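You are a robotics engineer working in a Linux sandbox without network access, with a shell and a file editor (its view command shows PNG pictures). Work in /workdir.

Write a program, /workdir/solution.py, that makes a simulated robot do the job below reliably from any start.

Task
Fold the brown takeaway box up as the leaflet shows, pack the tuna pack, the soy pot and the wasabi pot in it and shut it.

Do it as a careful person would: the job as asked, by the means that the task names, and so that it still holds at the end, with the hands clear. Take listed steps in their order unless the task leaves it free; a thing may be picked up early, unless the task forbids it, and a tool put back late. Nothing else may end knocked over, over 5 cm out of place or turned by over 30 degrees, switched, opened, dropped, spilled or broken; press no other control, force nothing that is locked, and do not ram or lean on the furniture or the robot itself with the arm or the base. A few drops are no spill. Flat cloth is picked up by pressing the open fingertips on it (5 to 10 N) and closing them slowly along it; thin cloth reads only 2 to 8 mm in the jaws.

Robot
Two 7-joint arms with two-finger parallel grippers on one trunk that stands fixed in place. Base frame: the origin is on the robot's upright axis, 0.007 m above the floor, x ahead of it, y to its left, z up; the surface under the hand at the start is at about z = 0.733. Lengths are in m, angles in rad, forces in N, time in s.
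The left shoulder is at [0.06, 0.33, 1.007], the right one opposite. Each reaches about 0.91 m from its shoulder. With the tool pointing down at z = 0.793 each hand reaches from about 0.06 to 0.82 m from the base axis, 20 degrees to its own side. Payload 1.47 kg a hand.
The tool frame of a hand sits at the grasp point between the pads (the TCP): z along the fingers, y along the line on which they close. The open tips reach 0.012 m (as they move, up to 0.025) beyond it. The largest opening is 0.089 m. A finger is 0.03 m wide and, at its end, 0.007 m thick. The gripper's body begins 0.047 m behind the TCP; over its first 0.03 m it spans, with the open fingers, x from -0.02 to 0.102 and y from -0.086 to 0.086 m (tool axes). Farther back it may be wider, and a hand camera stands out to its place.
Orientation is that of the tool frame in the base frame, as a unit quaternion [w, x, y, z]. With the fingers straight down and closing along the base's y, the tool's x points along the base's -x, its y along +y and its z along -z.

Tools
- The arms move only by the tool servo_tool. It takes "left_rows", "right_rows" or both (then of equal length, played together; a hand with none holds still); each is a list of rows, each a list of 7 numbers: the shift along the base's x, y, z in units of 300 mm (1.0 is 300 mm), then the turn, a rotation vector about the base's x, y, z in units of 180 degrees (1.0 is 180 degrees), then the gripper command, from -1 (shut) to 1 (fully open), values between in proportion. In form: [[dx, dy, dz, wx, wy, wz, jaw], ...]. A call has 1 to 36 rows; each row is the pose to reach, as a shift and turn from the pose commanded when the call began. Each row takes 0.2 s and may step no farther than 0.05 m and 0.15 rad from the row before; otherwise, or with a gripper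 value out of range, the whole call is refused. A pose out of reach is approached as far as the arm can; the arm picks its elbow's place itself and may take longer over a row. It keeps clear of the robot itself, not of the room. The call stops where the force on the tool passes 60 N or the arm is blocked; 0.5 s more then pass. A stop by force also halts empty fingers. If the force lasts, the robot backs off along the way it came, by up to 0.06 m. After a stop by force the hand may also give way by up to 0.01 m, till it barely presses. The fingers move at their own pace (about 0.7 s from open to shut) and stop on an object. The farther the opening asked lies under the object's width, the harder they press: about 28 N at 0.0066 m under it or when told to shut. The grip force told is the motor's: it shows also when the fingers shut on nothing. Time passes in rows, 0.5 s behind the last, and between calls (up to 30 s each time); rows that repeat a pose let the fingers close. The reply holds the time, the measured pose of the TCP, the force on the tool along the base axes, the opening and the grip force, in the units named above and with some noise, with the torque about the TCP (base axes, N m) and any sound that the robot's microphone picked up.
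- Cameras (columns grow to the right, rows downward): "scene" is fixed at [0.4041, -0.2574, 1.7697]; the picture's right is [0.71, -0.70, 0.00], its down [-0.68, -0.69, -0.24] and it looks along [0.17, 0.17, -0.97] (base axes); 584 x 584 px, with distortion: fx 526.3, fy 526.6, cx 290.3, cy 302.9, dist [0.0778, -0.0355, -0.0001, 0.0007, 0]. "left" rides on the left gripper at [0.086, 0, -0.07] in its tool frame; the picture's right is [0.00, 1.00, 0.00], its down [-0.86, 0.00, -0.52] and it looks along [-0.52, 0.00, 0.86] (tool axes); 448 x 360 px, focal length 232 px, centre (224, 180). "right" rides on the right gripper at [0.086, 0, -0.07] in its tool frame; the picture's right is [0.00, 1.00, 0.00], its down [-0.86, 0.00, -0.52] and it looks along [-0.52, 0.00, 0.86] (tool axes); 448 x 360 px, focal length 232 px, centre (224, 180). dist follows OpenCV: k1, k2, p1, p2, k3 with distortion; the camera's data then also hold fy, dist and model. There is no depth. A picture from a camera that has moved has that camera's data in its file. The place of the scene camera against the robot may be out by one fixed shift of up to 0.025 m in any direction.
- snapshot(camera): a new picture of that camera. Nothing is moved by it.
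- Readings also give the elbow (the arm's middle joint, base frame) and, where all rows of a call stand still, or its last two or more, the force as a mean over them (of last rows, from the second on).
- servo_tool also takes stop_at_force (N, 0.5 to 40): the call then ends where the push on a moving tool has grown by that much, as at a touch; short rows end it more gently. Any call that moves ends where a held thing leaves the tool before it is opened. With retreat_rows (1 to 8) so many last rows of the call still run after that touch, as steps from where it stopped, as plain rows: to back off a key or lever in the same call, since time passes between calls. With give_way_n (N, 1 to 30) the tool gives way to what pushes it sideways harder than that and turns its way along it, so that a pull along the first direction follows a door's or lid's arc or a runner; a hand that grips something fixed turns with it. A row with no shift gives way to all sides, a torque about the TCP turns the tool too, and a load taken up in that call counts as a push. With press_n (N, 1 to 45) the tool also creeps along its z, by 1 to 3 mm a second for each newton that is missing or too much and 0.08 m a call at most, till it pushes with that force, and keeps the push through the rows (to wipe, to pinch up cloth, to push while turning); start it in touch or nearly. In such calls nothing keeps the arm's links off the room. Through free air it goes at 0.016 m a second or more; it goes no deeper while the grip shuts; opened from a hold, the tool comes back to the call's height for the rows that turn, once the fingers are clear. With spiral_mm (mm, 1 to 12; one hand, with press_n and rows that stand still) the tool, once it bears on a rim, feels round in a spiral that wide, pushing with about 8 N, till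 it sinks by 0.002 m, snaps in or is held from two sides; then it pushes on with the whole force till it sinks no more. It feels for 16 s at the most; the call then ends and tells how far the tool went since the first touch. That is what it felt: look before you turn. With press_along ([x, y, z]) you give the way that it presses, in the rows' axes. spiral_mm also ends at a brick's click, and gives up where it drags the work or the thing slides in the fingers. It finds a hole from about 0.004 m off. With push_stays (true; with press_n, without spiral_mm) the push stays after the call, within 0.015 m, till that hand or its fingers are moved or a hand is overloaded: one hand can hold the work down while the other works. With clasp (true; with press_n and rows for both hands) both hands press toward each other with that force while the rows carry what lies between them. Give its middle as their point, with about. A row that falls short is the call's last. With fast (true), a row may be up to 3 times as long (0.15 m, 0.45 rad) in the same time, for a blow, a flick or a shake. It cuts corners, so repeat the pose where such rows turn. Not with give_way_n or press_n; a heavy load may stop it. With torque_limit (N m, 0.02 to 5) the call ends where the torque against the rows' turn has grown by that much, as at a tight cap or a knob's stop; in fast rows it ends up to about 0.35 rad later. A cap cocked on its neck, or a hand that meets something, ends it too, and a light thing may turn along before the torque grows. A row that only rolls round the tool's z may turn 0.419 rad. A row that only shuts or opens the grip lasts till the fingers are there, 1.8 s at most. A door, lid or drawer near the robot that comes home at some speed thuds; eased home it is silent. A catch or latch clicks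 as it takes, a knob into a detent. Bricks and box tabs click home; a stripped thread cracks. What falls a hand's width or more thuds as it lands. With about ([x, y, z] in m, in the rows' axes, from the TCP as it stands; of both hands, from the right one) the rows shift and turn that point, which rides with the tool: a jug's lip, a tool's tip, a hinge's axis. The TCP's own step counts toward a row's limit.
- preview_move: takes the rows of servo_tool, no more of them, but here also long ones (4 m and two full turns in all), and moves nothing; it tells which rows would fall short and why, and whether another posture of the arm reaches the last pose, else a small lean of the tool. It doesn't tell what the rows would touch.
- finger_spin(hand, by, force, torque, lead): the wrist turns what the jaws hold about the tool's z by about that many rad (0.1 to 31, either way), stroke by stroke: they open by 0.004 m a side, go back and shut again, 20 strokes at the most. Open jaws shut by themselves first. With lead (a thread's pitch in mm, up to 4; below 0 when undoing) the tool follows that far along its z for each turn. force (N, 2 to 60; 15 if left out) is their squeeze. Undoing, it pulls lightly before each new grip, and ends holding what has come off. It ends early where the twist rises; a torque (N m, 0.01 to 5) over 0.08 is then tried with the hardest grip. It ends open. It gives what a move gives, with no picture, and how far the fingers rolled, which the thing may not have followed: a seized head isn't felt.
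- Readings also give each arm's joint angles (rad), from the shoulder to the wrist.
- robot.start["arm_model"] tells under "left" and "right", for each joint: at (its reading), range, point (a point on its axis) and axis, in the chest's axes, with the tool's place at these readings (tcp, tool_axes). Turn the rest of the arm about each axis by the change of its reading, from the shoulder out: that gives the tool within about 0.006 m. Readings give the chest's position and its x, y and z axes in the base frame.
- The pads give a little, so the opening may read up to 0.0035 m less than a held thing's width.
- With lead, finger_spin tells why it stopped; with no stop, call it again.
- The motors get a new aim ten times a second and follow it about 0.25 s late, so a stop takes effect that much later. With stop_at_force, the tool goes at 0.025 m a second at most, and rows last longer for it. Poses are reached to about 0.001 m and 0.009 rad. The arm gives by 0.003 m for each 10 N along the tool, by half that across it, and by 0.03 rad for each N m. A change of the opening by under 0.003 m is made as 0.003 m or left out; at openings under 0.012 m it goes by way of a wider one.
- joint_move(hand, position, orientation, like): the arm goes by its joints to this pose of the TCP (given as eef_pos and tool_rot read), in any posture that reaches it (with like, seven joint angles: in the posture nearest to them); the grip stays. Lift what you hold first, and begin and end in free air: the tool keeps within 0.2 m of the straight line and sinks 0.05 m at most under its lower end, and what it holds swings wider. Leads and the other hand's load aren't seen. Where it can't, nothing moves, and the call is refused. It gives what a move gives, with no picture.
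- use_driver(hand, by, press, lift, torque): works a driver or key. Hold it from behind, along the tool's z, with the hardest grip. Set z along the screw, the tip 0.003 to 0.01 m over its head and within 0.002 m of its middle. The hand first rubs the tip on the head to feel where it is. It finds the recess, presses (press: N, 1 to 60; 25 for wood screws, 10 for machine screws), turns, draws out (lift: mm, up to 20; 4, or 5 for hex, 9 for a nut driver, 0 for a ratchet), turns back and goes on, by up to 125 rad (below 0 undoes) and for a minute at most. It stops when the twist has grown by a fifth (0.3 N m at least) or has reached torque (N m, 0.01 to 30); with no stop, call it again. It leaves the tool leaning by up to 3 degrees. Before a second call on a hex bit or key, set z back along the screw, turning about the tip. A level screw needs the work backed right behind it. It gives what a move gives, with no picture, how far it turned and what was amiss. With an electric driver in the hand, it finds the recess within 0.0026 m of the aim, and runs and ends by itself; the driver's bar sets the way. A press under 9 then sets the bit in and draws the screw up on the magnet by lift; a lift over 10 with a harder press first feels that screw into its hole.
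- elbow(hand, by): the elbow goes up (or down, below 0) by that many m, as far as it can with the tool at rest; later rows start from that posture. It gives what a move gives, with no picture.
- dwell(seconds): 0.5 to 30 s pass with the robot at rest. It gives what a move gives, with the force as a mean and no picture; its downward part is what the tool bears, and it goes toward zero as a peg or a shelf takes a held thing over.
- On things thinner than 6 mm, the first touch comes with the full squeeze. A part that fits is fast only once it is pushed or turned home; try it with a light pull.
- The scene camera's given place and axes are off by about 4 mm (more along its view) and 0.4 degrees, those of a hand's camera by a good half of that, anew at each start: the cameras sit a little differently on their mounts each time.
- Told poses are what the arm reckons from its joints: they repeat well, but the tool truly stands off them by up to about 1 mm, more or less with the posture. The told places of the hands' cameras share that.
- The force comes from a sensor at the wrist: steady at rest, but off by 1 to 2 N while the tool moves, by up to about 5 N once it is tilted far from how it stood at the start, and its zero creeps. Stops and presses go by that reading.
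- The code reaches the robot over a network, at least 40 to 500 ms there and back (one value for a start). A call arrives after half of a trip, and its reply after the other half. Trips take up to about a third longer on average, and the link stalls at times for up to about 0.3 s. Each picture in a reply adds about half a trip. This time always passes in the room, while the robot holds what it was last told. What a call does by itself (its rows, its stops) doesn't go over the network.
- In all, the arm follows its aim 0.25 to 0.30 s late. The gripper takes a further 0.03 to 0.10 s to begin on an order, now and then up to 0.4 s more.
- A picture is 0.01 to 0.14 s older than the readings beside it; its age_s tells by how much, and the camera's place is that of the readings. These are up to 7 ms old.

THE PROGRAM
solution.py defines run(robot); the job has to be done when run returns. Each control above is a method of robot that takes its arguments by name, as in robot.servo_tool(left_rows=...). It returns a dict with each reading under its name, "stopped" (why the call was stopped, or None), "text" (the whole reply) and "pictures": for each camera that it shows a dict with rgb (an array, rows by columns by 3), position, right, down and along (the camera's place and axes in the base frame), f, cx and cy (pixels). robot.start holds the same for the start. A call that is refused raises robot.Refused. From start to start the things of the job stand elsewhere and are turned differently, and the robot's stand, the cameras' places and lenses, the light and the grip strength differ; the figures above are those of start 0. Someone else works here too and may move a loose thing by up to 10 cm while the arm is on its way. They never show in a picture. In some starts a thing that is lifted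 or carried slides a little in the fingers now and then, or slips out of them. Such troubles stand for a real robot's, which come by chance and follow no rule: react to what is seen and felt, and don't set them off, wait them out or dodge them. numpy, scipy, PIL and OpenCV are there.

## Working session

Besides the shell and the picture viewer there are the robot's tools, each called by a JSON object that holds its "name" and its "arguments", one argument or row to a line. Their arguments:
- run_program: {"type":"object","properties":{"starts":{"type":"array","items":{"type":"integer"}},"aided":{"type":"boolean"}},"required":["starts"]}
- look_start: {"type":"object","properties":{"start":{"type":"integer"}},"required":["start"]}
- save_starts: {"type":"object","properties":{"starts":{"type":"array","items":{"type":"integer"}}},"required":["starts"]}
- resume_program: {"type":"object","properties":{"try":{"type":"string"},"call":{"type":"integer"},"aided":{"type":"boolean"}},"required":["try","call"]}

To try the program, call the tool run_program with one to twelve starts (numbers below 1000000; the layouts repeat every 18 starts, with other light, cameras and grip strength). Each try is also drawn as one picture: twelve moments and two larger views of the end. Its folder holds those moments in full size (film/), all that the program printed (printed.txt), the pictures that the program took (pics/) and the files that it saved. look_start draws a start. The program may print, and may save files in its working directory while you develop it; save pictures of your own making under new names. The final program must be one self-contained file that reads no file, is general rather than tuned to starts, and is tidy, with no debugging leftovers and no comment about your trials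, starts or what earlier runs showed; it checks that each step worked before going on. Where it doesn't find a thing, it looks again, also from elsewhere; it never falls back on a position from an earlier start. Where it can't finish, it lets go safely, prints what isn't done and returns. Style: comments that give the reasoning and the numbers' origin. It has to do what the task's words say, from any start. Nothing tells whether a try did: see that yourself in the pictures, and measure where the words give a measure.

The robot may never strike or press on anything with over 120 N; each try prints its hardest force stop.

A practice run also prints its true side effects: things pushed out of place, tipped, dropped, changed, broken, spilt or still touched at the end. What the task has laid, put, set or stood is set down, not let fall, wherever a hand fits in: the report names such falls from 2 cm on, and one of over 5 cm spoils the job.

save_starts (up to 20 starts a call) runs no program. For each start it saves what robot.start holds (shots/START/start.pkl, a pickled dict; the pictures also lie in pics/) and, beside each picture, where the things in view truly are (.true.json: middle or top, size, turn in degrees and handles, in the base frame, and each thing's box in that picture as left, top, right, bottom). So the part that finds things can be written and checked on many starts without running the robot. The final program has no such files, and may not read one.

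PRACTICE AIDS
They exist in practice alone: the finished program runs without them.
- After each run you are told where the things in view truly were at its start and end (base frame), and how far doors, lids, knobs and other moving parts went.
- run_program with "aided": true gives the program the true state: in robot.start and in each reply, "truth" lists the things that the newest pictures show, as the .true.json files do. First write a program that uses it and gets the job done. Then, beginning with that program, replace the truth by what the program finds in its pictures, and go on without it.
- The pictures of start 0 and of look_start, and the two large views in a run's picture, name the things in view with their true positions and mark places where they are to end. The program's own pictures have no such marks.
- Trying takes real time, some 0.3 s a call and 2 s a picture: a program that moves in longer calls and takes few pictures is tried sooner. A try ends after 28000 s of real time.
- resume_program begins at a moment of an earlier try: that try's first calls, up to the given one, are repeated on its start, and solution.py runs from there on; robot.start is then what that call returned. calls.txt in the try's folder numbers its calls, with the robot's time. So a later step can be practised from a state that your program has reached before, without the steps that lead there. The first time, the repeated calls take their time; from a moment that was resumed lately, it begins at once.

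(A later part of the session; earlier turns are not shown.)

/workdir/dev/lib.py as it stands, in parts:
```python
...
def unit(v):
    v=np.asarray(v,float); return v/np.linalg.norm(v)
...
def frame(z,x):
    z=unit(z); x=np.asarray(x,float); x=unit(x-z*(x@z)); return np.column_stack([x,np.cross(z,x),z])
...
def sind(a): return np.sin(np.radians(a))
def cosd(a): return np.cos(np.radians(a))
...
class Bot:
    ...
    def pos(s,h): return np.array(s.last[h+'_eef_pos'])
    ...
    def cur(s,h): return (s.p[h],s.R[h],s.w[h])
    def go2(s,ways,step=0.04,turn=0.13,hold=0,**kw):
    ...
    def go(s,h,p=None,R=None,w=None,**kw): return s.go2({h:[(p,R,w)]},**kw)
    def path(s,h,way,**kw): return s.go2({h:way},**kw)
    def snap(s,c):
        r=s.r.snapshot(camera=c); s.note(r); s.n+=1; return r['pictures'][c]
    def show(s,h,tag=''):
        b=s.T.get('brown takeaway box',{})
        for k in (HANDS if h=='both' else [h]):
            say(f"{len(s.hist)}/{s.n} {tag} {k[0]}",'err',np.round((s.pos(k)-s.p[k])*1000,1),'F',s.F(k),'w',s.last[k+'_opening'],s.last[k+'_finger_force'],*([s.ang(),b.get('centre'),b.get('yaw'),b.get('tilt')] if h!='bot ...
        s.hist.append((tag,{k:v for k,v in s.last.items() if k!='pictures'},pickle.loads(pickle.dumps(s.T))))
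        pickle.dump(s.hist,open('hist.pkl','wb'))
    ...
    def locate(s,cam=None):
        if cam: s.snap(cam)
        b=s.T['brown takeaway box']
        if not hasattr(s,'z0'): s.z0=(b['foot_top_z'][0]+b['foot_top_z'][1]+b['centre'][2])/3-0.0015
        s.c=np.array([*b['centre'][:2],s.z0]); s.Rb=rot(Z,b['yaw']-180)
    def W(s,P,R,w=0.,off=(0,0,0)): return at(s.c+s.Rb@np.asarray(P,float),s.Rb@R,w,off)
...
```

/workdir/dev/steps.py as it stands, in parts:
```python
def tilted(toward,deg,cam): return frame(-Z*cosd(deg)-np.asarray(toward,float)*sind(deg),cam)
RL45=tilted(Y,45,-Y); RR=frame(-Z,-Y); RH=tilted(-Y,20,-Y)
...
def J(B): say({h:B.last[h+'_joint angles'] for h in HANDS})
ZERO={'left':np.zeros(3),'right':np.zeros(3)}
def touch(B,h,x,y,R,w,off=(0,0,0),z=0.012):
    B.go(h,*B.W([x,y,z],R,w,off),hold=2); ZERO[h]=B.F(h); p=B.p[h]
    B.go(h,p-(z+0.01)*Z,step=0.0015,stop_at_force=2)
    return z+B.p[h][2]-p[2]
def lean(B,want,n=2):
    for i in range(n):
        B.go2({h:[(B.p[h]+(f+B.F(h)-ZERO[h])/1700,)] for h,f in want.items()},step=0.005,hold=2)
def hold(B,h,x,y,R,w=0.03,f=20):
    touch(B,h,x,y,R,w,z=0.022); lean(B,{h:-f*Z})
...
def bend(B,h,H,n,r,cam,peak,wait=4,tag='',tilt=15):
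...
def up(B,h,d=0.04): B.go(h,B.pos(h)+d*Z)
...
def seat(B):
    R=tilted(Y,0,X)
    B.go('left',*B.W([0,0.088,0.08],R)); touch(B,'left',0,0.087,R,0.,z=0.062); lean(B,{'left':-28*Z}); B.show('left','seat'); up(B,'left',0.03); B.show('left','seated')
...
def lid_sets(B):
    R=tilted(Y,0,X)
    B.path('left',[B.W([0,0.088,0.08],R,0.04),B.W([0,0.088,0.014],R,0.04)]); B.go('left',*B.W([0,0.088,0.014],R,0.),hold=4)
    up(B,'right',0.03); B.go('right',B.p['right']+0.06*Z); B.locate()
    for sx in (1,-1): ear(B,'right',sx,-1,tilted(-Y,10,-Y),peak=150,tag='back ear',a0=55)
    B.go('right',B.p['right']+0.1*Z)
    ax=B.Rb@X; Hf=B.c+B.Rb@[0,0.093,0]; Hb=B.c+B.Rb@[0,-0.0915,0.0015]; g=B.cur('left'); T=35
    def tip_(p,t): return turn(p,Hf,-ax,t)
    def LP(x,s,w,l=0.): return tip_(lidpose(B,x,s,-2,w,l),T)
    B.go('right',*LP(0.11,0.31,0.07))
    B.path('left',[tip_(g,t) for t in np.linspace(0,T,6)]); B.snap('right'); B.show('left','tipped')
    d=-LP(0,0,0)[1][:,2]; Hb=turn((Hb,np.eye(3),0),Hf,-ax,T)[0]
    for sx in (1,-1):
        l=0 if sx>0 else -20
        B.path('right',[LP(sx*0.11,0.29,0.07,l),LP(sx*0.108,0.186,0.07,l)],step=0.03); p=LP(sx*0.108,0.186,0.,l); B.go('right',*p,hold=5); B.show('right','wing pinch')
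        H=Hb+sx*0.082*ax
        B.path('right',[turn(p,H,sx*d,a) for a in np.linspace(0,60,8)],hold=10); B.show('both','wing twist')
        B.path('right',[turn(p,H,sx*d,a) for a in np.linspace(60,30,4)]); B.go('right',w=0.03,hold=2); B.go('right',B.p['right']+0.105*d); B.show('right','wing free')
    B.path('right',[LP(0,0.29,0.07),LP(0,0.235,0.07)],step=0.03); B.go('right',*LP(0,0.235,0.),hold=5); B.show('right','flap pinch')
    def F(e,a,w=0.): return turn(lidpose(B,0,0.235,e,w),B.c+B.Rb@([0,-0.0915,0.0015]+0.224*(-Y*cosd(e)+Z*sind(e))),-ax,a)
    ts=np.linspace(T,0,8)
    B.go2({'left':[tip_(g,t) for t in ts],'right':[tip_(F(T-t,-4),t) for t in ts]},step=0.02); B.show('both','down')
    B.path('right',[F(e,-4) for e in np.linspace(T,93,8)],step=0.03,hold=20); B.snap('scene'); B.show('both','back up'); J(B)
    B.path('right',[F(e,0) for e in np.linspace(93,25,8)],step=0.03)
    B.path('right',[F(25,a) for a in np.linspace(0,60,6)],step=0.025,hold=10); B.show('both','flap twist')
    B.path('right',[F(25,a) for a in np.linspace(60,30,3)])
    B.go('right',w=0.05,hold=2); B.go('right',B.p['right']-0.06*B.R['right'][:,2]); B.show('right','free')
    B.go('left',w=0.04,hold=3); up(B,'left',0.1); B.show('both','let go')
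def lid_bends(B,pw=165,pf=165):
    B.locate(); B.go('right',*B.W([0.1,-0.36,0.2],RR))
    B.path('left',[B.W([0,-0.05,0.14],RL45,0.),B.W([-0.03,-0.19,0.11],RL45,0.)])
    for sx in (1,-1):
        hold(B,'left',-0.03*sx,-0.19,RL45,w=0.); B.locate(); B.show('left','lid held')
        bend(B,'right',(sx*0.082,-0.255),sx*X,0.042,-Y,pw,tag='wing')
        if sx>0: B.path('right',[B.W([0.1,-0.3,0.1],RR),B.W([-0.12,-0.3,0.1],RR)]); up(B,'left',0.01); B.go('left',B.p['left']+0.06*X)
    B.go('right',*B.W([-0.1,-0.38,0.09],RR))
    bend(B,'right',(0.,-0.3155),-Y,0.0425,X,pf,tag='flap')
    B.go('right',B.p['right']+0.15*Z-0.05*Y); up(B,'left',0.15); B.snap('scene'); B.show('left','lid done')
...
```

```bash
cd /workdir && python3 - <<'E'
s=open('dev/steps.py').read()
a=s.index("def lid_bends")
s=s[:a]+'''def lid_bends(B,pw=163,pf=163):
    B.locate(); B.go('right',*B.W([0.1,-0.36,0.2],RR))
    B.path('left',[B.W([0,-0.05,0.14],RL45,0.),B.W([-0.02,-0.19,0.11],RL45,0.)])
    hold(B,'left',-0.02,-0.19,RL45,w=0.); B.show('left','lid held')
    bend(B,'right',(0.082,-0.255),X,0.042,-Y,pw,tag='wing')
    B.go('right',*B.W([0.1,-0.38,0.09],RR))
    bend(B,'right',(0.,-0.3155),-Y,0.0425,X,pf,tag='flap')
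    B.go('right',B.p['right']+0.15*Z-0.05*Y); up(B,'left',0.15); B.snap('scene'); B.show('left','lid done')
def tuck(B,th,k,s=0.14):
    d=np.array([0,-cosd(th),sind(th)]); m=np.array([0,-sind(th),-cosd(th)]); w=0.068; phi=27*k
    O=np.array([0,-0.0915,0.0527])
    y=X*cosd(phi)+m*sind(phi); z=Y*sind(30)-Z*cosd(30); z=unit(z-y*(z@y)); x=np.cross(y,z)
    R=frame(z,-Y)
    up_=[y*w/2+x*e for e in (-0.014,0.014)]; lo=[-y*w/2+x*e for e in (-0.014,0.014)]
    P=O+s*d+m*(0.0015-min(c@m for c in up_))+X*(np.interp(k,[0,1],[-0.112,-0.079])-max(c[0] for c in lo))
    return B.W(P,R,w)
def shut(B):
    B.locate(); R=tilted(Y,35,X); off=(0,np.sign(R[:,1]@Y)*0.007,0)
    B.path('left',[B.W([0,0.088,0.14],R)]); touch(B,'left',0,0.088,R,0.,off,z=0.065); lean(B,{'left':-25*Z}); B.locate()
    RT=tilted(-Y,30,-Y)
    def P(y,z): return B.W([-0.078,y,z],RT,0.068,(-0.014,0,0))
    def O(e): return P(-0.0915-0.208*cosd(e)-0.0015,0.0015+0.208*sind(e))
    B.path('right',[P(-0.36,0.2),P(-0.34,0.06)]+[O(e) for e in np.linspace(15,90,10)],step=0.025); B.show('both','up')
    for th in (100,110,120,130,140,150,157):
        B.go('right',*tuck(B,th,np.interp(th,[100,130],[0,1]),np.interp(th,[90,130],[0.15,0.13])),step=0.012); B.snap('scene'); B.show('right','tuck %d'%th)
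    J(B)
    B.path('left',[B.W([0,0.09,0.06],R,0.,off),B.W([0,0.2,0.1],R,0.)]) if False else None
    B.go('right',B.p['right']-0.01*X+0.002*Z,step=0.005); B.go('right',B.p['right']+0.06*Z-0.02*Y,step=0.02); B.snap('scene'); B.show('right','let go')
    B.go2({'left':[B.W([0,0.09,0.06],R,0.,off),B.W([0,0.2,0.1],R,0.)],'right':[B.cur('right'),B.W([0,0.02,0.17],RH,0.)]}); B.show('right','left away')
    def Q(a,r=0.14): return B.W([0,-0.0915+r*sind(a),0.0527+r*cosd(a)+0.0015],RH,0.,(0.014*np.sign(a-70),0,0))
    for a in (60,75,85,90):
        B.go('right',*Q(a),step=0.01); B.snap('left'); B.show('right','lid %d'%a)
    ZERO['right']=np.zeros(3); B.go('right',B.p['right']-0.008*Z,step=0.003,hold=20); B.show('right','pressed')
    B.go('right',B.pos('right')+0.15*Z,step=0.015,hold=5); B.snap('left'); B.show('right','off')
    for i in range(3): B.r.dwell(seconds=20); B.snap('right'); B.show('right','later')
'''
s=s.replace("for a in np.linspace(0,60,8)],hold=10); B.show('both','wing twist')","for a in np.linspace(0,60 if sx>0 else 95,8)],hold=10); B.show('both','wing twist')").replace("for a in np.linspace(60,30,4)]); B.go('right',w=0.03","for a in np.linspace(*((60,30) if sx>0 else (95,52)),4)]); B.go('right',w=0.03")
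open('dev/steps.py','w').write(s)
E
cat > dev/e11.py <<'E'
def run(robot):
    B=Bot(robot); B.locate()
    seat(B); lid_sets(B); B.snap('scene'); lid_bends(B); shut(B)
E
cat dev/lib.py dev/steps.py dev/e11.py > solution.py
```

```text
(no output)
```

{"name": "resume_program", "arguments": {
  "try": "034_start1",
  "call": 142,
  "aided": true
}}

```text
start 1: the program ran to its end; ended at 632 s after 113 calls; force stops 0; side effects: none; picture: runs/041_start1/film.png
truly, at the start (base frame, m): brown takeaway box middle [0.523, -0.13, 0.746], turned 177.0 degrees; tuna pack middle [0.501, 0.191, 0.758], turned 39.0 degrees; brown takeaway box inside top [0.523, -0.132, 0.747], turned 177.0 degrees; soy pot middle [0.457, 0.244, 0.759], turned 39.0 degrees; wasabi pot middle [0.412, 0.3, 0.759], turned 39.0 degrees; grinder nut middle [0.415, 0.442, 0.911], turned -87.0 degrees; grinder head middle [0.415, 0.442, 0.88], turned -87.0 degrees; brown takeaway box right side middle [0.411, -0.125, 0.746], turned to 0.0 degrees (shut 90.0, open 0.0); grinder barrel middle [0.415, 0.442, 0.816], turned -87.0 degrees; brown takeaway box right back ear middle [0.406, -0.241, 0.746], turned to 0.1 degrees (shut 90.0, open 0.0); brown takeaway box back wall middle [0.518, -0.247, 0.746], turned to 0.0 degrees (shut 90.0, open 0.0); brown takeaway box right front ear middle [0.417, -0.007, 0.746], turned to -0.0 degrees (shut 90.0, open 0.0); order tray middle [0.457, 0.244, 0.748], turned 39.0 degrees; brown takeaway box front wall middle [0.529, -0.013, 0.746], turned to 0.1 degrees (shut 90.0, open 0.0); grinder foot middle [0.415, 0.442, 0.828], turned -87.0 degrees; brown takeaway box wall top middle [0.531, 0.016, 0.746], turned to 0.0 degrees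 (shut 90.0, open 0.0)
truly, at the end (base frame, m): brown takeaway box middle [0.577, -0.07, 0.746], turned 166.0 degrees; tuna pack middle [0.501, 0.191, 0.758], turned 39.0 degrees; brown takeaway box inside top [0.576, -0.072, 0.747], turned 166.0 degrees; soy pot middle [0.457, 0.244, 0.759], turned 39.0 degrees; wasabi pot middle [0.412, 0.3, 0.759], turned 39.0 degrees; brown takeaway box lid flap middle [0.563, -0.126, 0.945], turned to 96.1 degrees (shut 90.0, open 0.0); brown takeaway box wall top middle [0.598, 0.016, 0.797], turned to 87.4 degrees (shut 90.0, open 0.0); brown takeaway box front wall middle [0.599, 0.019, 0.772], turned to 89.4 degrees (shut 90.0, open 0.0); brown takeaway box inner wall middle [0.597, 0.012, 0.772], turned to 91.8 degrees (shut 90.0, open 0.0); brown takeaway box right lid wing middle [0.454, -0.142, 0.873], turned to -2.6 degrees (shut 90.0, open 0.0); brown takeaway box lid middle [0.553, -0.167, 0.87], turned to 53.6 degrees (shut 90.0, open 0.0); brown takeaway box right side middle [0.493, -0.049, 0.772], turned to 89.1 degrees (shut 90.0, open 0.0); brown takeaway box left lid wing middle [0.635, -0.167, 0.868], turned to 95.4 degrees (shut 90.0, open 0.0); order tray middle [0.457, 0.244, 0.748], turned 39.0 degrees; brown takeaway box right back ear middle [0.499, -0.141, 0.772], turned to 91.6 degrees (shut 90.0, open 0.0); brown takeaway box back wall middle [0.551, -0.174, 0.766], turned to 51.7 degrees (shut 90.0, open 0.0)
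truly, parts that move: brown takeaway box right side turns from 90 (shut) to 0 (open) degrees: 0 at the start, 0 to 89.9 on the way, 89.1 at the end; brown takeaway box right back ear turns from 90 (shut) to 0 (open) degrees: 0.1 at the start, 0.1 to 156.4 on the way, 91.6 at the end; brown takeaway box back wall turns from 90 (shut) to 0 (open) degrees: 0 at the start, -0.5 to 91.4 on the way, 51.7 at the end; brown takeaway box right front ear turns from 90 (shut) to 0 (open) degrees: -0 at the start, -0 to -0 on the way, -0 at the end; brown takeaway box front wall turns from 90 (shut) to 0 (open) degrees: 0.1 at the start, 0.1 to 90.5 on the way, 89.4 at the end; brown takeaway box wall top turns from 90 (shut) to 0 (open) degrees: 0 at the start, 0 to 94.2 on the way, 87.4 at the end; brown takeaway box left back ear turns from 90 (shut) to 0 (open) degrees: 81.3 at the start, 81.3 to 158.9 on the way, 88.6 at the end; brown takeaway box inner wall turns from 90 (shut) to 0 (open) degrees: 99.2 at the start, 85 to 99.2 on the way, 91.8 at the end
```

```bash
cd /workdir && ./L2 | grep -v -e ear -e seat -e ' l err' -e peak -e ' in r' -e ' 50 r'| tail -n +6
```

```text
11/29 wing twist r err [ 0.1 -1.5 -0.4] F [-0.7  0.   0.1] w 0.0032 24.6 llw~30 l=-2 rlw=94 [0.522, -0.109, 0.798] 178.0 34
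12/32 wing free r err [-0.1 -1.  -0.2] F [-0.3  0.8  0.1] w 0.03 0.1 llw~30 l=-2 rlw=51 [0.522, -0.109, 0.798] 178.0 34
13/34 flap pinch r err [-0.1 -1.   0.4] F [-0.2  0.4  0.4] w 0.0027 25.0 llw=30 l=-2 rlw=51 [0.522, -0.109, 0.798] 178.0 34
14/35 down r err [ 0.2 -0.8  0.6] F [ 0.1 -0.7  0.4] w 0.0027 24.9 llw=30 l=13 lf=-6 rlw=51 [0.522, -0.126, 0.747] 178.0 0
15/37 back up r err [ 0.7 -0.   2. ] F [ 1.4 -0.9  3.7] w 0.0032 24.4 bw=84 llw=30 l=12 lf=-6 rlw=51 [0.521, -0.126, 0.746] 178.0 0
{'left': [1.147, 0.731, -0.576, 1.679, 0.483, 0.878, 0.337], 'right': [-0.279, -0.014, 0.534, 1.939, 0.014, 1.206, 0.286]}
16/39 flap twist r err [ 0.7 -0.7  0.9] F [ 0.1 -1.2  0.8] w 0.0032 24.8 bw~84 llw=30 lf=60 rlw=51 [0.521, -0.126, 0.746] 178.0 0
17/42 free r err [-0.1 -1.1  0.4] F [-0.2  0.3  0.1] w 0.0496 0.1 bw~84 llw~30 lf=31 rlw=51 [0.521, -0.127, 0.746] 178.0 0
18/44 let go r err [-0.  -1.   0.2] F [-0.1  0.5  0.1] w 0.0496 0.0 bw~84 llw=30 l=-2 lf=31 rlw=51 [0.521, -0.126, 0.746] 178.0 0
24/58 wing rest r err [-0.7 -0.4  0.7] F [ 0.1 -0.1 -0.2] w 0.0 21.1 bw=25 llw=96 lf=31 rlw=51 [0.521, -0.136, 0.785] 178.0 25
29/66 flap rest r err [-0.4 -0.6  1.6] F [-0.3  0.2 -0.3] w 0.0 21.3 bw=25 llw=96 lf=96 rlw=51 [0.521, -0.136, 0.785] 178.0 25
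31/76 up r err [ 0.1 -0.2  1. ] F [ 0.  -0.2 -0.3] w 0.0676 0.4 bw=85 llw=96 l=7 lf=96 rlw=51 [0.522, -0.126, 0.746] 178.0 0
32/78 tuck 100 r err [ 0.4 -0.3  1. ] F [ 0.  -0.2  0.5] w 0.0676 0.6 bw=90 llw=96 l=10 lf=96 rlw=51 [0.522, -0.126, 0.746] 178.0 0
33/80 tuck 110 r err [ 0.3 -0.9  0.8] F [-0.7 -0.4  0.2] w 0.0676 0.0 bw=90 llw=96 l=21 lf=96 rlw=51 [0.522, -0.126, 0.746] 178.0 0
34/82 tuck 120 r err [ 0.1 -0.8  1.1] F [-0.4 -0.1  0.3] w 0.0676 0.1 bw=90 llw=96 l=31 lf=96 rlw=51 [0.522, -0.126, 0.746] 178.0 0
35/84 tuck 130 r err [-2.9 -2.2  2.5] F [-10.5  -3.2   7.6] w 0.0699 6.1 bw=91 llw=96 l=43 lf=96 rlw=61 [0.524, -0.125, 0.746] 178.0 0
36/86 tuck 140 r err [-3.4 -3.3  4. ] F [-11.6  -5.4   9.8] w 0.072 12.0 bw=91 llw=96 l=47 lf=96 rlw=50 [0.535, -0.12, 0.748] -179.0 1
37/89 tuck 150 r err [-0.9 -1.  -0.8] F [-1.7 -1.5  1.5] w 0.0695 1.3 bw=91 llw=96 l=64 lf=96 rlw=20 [0.537, -0.119, 0.746] -179.0 0
38/91 tuck 157 r err [-1.2 -0.4  0.9] F [-6.1 -2.6  5.5] w 0.0699 3.1 bw=91 llw=96 l=64 lf=96 rlw=20 [0.537, -0.119, 0.746] -179.0 0
{'left': [0.735, 0.494, -0.239, 1.941, 1.122, 0.717, -0.382], 'right': [-0.026, 0.042, 0.627, 2.463, 2.096, 0.108, -0.01]}
39/95 let go r err [-0.1 -0.2 -0.6] F [-0.7  0.7 -0.2] w 0.068 0.4 bw=84 llw=96 l=52 lf=96 rlw=39 [0.537, -0.119, 0.746] -179.0 0
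40/96 left away r err [ 0.2 -0.1 -0.2] F [-0.2 -0.1  0.2] w 0.0 22.5 bw=79 llw=95 l=51 lf=96 rlw=42 [0.579, -0.1, 0.746] 172.0 0
41/98 lid 60 r err [-0.1  0.3 -0.5] F [-0.2  0.   1.2] w 0.0 22.5 bw=86 llw=95 l=57 lf=96 rlw=38 [0.579, -0.1, 0.746] 172.0 0
42/100 lid 75 r err [-0.4  0.  -0.5] F [-0.2 -0.5  1.1] w 0.0 22.4 bw~88 llw=95 l=66 lf=96 rlw=21 [0.577, -0.07, 0.746] 166.0 0
43/102 lid 85 r err [1.3 0.1 0.9] F [1.  0.2 3.2] w 0.0 22.0 bw~88 llw=95 l=81 lf=96 rlw=2 [0.577, -0.07, 0.746] 166.0 0
44/104 lid 90 r err [1.2 0.8 2. ] F [0.  1.4 4.3] w 0.0 22.1 bw~88 llw=95 l=89 lf=96 rlw=-15 [0.577, -0.07, 0.746] 166.0 0
45/105 pressed r err [1.2 0.9 7.5] F [-4.5 -1.2 16.8] w 0.0 21.7 bw~88 llw=95 l=89 lf=96 rlw=-18 [0.577, -0.07, 0.746] 166.0 0
46/107 off r err [ 0.4 -0.1 -0.6] F [-0.3  0.3  0.1] w 0.0 23.0 bw=52 llw=95 l=54 lf=96 rlw=-3 [0.577, -0.07, 0.746] 166.0 0
47/108 later r err [ 0.4 -0.1 -0.6] F [-0.3  0.3  0.1] w 0.0 23.0 bw=52 llw=95 l=54 lf=96 rlw=-3 [0.577, -0.07, 0.746] 166.0 0
48/109 later r err [ 0.4 -0.1 -0.6] F [-0.3  0.3  0.1] w 0.0 23.0 bw=52 llw=95 l=54 lf=96 rlw=-3 [0.577, -0.07, 0.746] 166.0 0
49/110 later r err [ 0.4 -0.1 -0.6] F [-0.3  0.3  0.1] w 0.0 23.0 bw=52 llw=95 l=54 lf=96 rlw=-3 [0.577, -0.07, 0.746] 166.0 0
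```

```bash
cd /workdir && ls && cat dev/lib.py
```

```text
L
L2
dev
kin.py
mont.py
pics
rect.py
runs
shots
solution.py
start0
t_ik.py
t_reach.py
tab.py
tab2.py
v
import numpy as np, cv2, pickle, time, re
from scipy.spatial.transform import Rotation as Rot
np.set_printoptions(precision=4, suppress=True, linewidth=170)
HANDS=('left','right')
def unit(v):
    v=np.asarray(v,float); return v/np.linalg.norm(v)
def rot(axis,deg): return Rot.from_rotvec(unit(axis)*np.radians(deg)).as_matrix()
def frame(z,x):
    z=unit(z); x=np.asarray(x,float); x=unit(x-z*(x@z)); return np.column_stack([x,np.cross(z,x),z])
def quat2R(q): return Rot.from_quat([q[1],q[2],q[3],q[0]]).as_matrix()
def R2quat(R):
    q=Rot.from_matrix(R).as_quat(); return [float(q[3]),float(q[0]),float(q[1]),float(q[2])]
def sind(a): return np.sin(np.radians(a))
def cosd(a): return np.cos(np.radians(a))
X,Y,Z=np.eye(3)
DOWN=frame(-Z,-X)
def jaw(w): return float(np.clip(w/0.089*2-1,-1,1))
def tip(w): return 0.0125+np.sqrt(0.055**2-(w/2-0.009)**2)-0.042
def at(P,R,w=0.,off=(0,0,0)):
    return (np.asarray(P,float)-R@(np.asarray(off,float)+[0,0,tip(w)]),R,w)
def low(R,w):
    """how far the lowest corner of the tips lies under their middle"""
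    return abs(R[2,0])*0.012+abs(R[2,1])*(w/2+0.006)
LOG=open('log.txt','w')
def say(*a):
    print(*a,file=LOG,flush=True)
class Bot:
    def __init__(s,robot):
        s.r=robot; s.last=robot.start; s.T={}; s.hist=[]
        s.p={};s.R={};s.w={}; s.n=0
        for h in HANDS:
            s.sync(h); s.w[h]=s.last[h+'_opening'] if s.last[h+'_finger_force']<15 else 0.
        s.note(robot.start)
    def note(s,rep):
        for t in s.T.values(): t['old']=True
        for t in rep.get('truth',[]):
            s.T[t['name'].replace('brown takeaway box ','')]=dict(t)
    def sync(s,h):
        s.p[h]=np.array(s.last[h+'_eef_pos']); s.R[h]=quat2R(s.last[h+'_tool_rot'])
    def pos(s,h): return np.array(s.last[h+'_eef_pos'])
    def ori(s,h): return quat2R(s.last[h+'_tool_rot'])
    def F(s,h): return np.array(s.last[h+'_ft_force'])
    def play(s,paths,solo=False,**kw):
        n=max(len(v) for v in paths.values())
        moving=list(paths)
        paths={h:list(v)+[v[-1]]*(n-len(v)) for h,v in paths.items()}
        if not solo:
            for h in HANDS: paths.setdefault(h,[s.cur(h)]*n)
        while n>0:
            a={}
            k=max(s.nrows(s.cur(h),v[0],0.049,0.149) for h,v in paths.items())
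            if k>1:
                paths={h:s.seg(s.cur(h),v[0],k)+v[1:] for h,v in paths.items()}; n+=k-1
            for h,v in paths.items():
                a[h+'_rows']=[[*map(float,(p-s.p[h])/0.3),*map(float,Rot.from_matrix(R@s.R[h].T).as_rotvec()/np.pi),jaw(w)] for p,R,w in v[:36]]
            s.last=s.r.servo_tool(**a,**kw); s.note(s.last); s.n+=1
            done=min(n,36); st=s.last['stopped'] or ''
            odd=[l for l in s.last['text'].split('\n') if not l.startswith(('t:','stops so far','left_','right_','chest','left joints allow','right joints allow'))]
            short=any('out of reach' in l for l in odd)
            m=re.search(r'in row (\d+)',st)
            if m: done=int(m.group(1))
            for h,v in paths.items():
                s.p[h],s.R[h],s.w[h]=v[done-1]
                if 'measured one' in st or (h in moving and (st or short or 'press_n' in kw or 'give_way_n' in kw)): s.sync(h)
            odd=[l for l in odd if 'as much as was asked' not in l]
            if odd: say('   !',s.n,[l[:260] for l in odd])
            if short or (st and 'held thing' not in st):
                s.ok=False
                if short: say({h:s.last[h+'_joint angles'] for h in HANDS}); raise SystemError('short')
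                return s.last
            if st: done-=1
            paths={h:v[done:] for h,v in paths.items()}; n-=done
        s.ok=True
        return s.last
    def seg(s,a,b,n):
        rv=Rot.from_matrix(b[1]@a[1].T).as_rotvec()
        return [(a[0]+(b[0]-a[0])*t,Rot.from_rotvec(rv*t).as_matrix()@a[1],a[2]+(b[2]-a[2])*t) for t in np.arange(1,n+1)/n]
    def nrows(s,a,b,step,turn):
        return max(1,int(np.ceil(max(np.linalg.norm(b[0]-a[0])/step,np.linalg.norm(Rot.from_matrix(b[1]@a[1].T).as_rotvec())/turn)-1e-9)))
    def cur(s,h): return (s.p[h],s.R[h],s.w[h])
    def go2(s,ways,step=0.04,turn=0.13,hold=0,**kw):
        cur={h:s.cur(h) for h in ways}; out={h:[] for h in ways}
        for i in range(max(len(v) for v in ways.values())):
            nx={}
            for h,v in ways.items():
                t=v[min(i,len(v)-1)]; t=tuple(t)+(None,)*(3-len(t))
                nx[h]=tuple(c if x is None else (np.asarray(x,float) if k<2 else x) for k,(c,x) in enumerate(zip(cur[h],t)))
            n=max(s.nrows(cur[h],nx[h],step,turn) for h in ways)
            for h in ways: out[h]+=s.seg(cur[h],nx[h],n)
            cur=nx
        for h in ways: out[h]+=[out[h][-1]]*hold
        return s.play(out,**kw)
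    def go(s,h,p=None,R=None,w=None,**kw): return s.go2({h:[(p,R,w)]},**kw)
    def path(s,h,way,**kw): return s.go2({h:way},**kw)
    def snap(s,c):
        r=s.r.snapshot(camera=c); s.note(r); s.n+=1; return r['pictures'][c]
    def show(s,h,tag=''):
        b=s.T.get('brown takeaway box',{})
        for k in (HANDS if h=='both' else [h]):
            say(f"{len(s.hist)}/{s.n} {tag} {k[0]}",'err',np.round((s.pos(k)-s.p[k])*1000,1),'F',s.F(k),'w',s.last[k+'_opening'],s.last[k+'_finger_force'],*([s.ang(),b.get('centre'),b.get('yaw'),b.get('tilt')] if h!='both' or k=='right' else []))
        s.hist.append((tag,{k:v for k,v in s.last.items() if k!='pictures'},pickle.loads(pickle.dumps(s.T))))
        pickle.dump(s.hist,open('hist.pkl','wb'))
    def box(s):
        b=s.T['brown takeaway box']; return np.array(b['centre']),rot(Z,b['yaw'])
    def ang(s): return ' '.join(f"{''.join(w[0] for w in k.split())}{'~' if t.get('old') else '='}{t['now']:.0f}" for k,t in sorted(s.T.items()) if 'now' in t and abs(t['now'])>1.5)
    def jm(s,h,p,R,w=None):
        sg=1 if h=='right' else -1
        az=np.arctan2(p[1]+sg*0.33,p[0]-0.06); rel=(np.arctan2(R[1,0],R[0,0])-az+np.pi)%(2*np.pi)-np.pi
        s.last=s.r.joint_move(hand=h,position=list(map(float,p)),orientation=R2quat(R),like=[float(sg*az),0.2,0,1.9,0,1.0,float(-sg*rel)]); s.n+=1
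        s.sync(h); say('jm',h,s.last[h+'_joint angles'],s.last['stopped'],s.last['t'])
    def locate(s,cam=None):
        if cam: s.snap(cam)
        b=s.T['brown takeaway box']
        if not hasattr(s,'z0'): s.z0=(b['foot_top_z'][0]+b['foot_top_z'][1]+b['centre'][2])/3-0.0015
        s.c=np.array([*b['centre'][:2],s.z0]); s.Rb=rot(Z,b['yaw']-180)
    def W(s,P,R,w=0.,off=(0,0,0)): return at(s.c+s.Rb@np.asarray(P,float),s.Rb@R,w,off)
def shift(pose,d): return (pose[0]+d,)+tuple(pose[1:])
```

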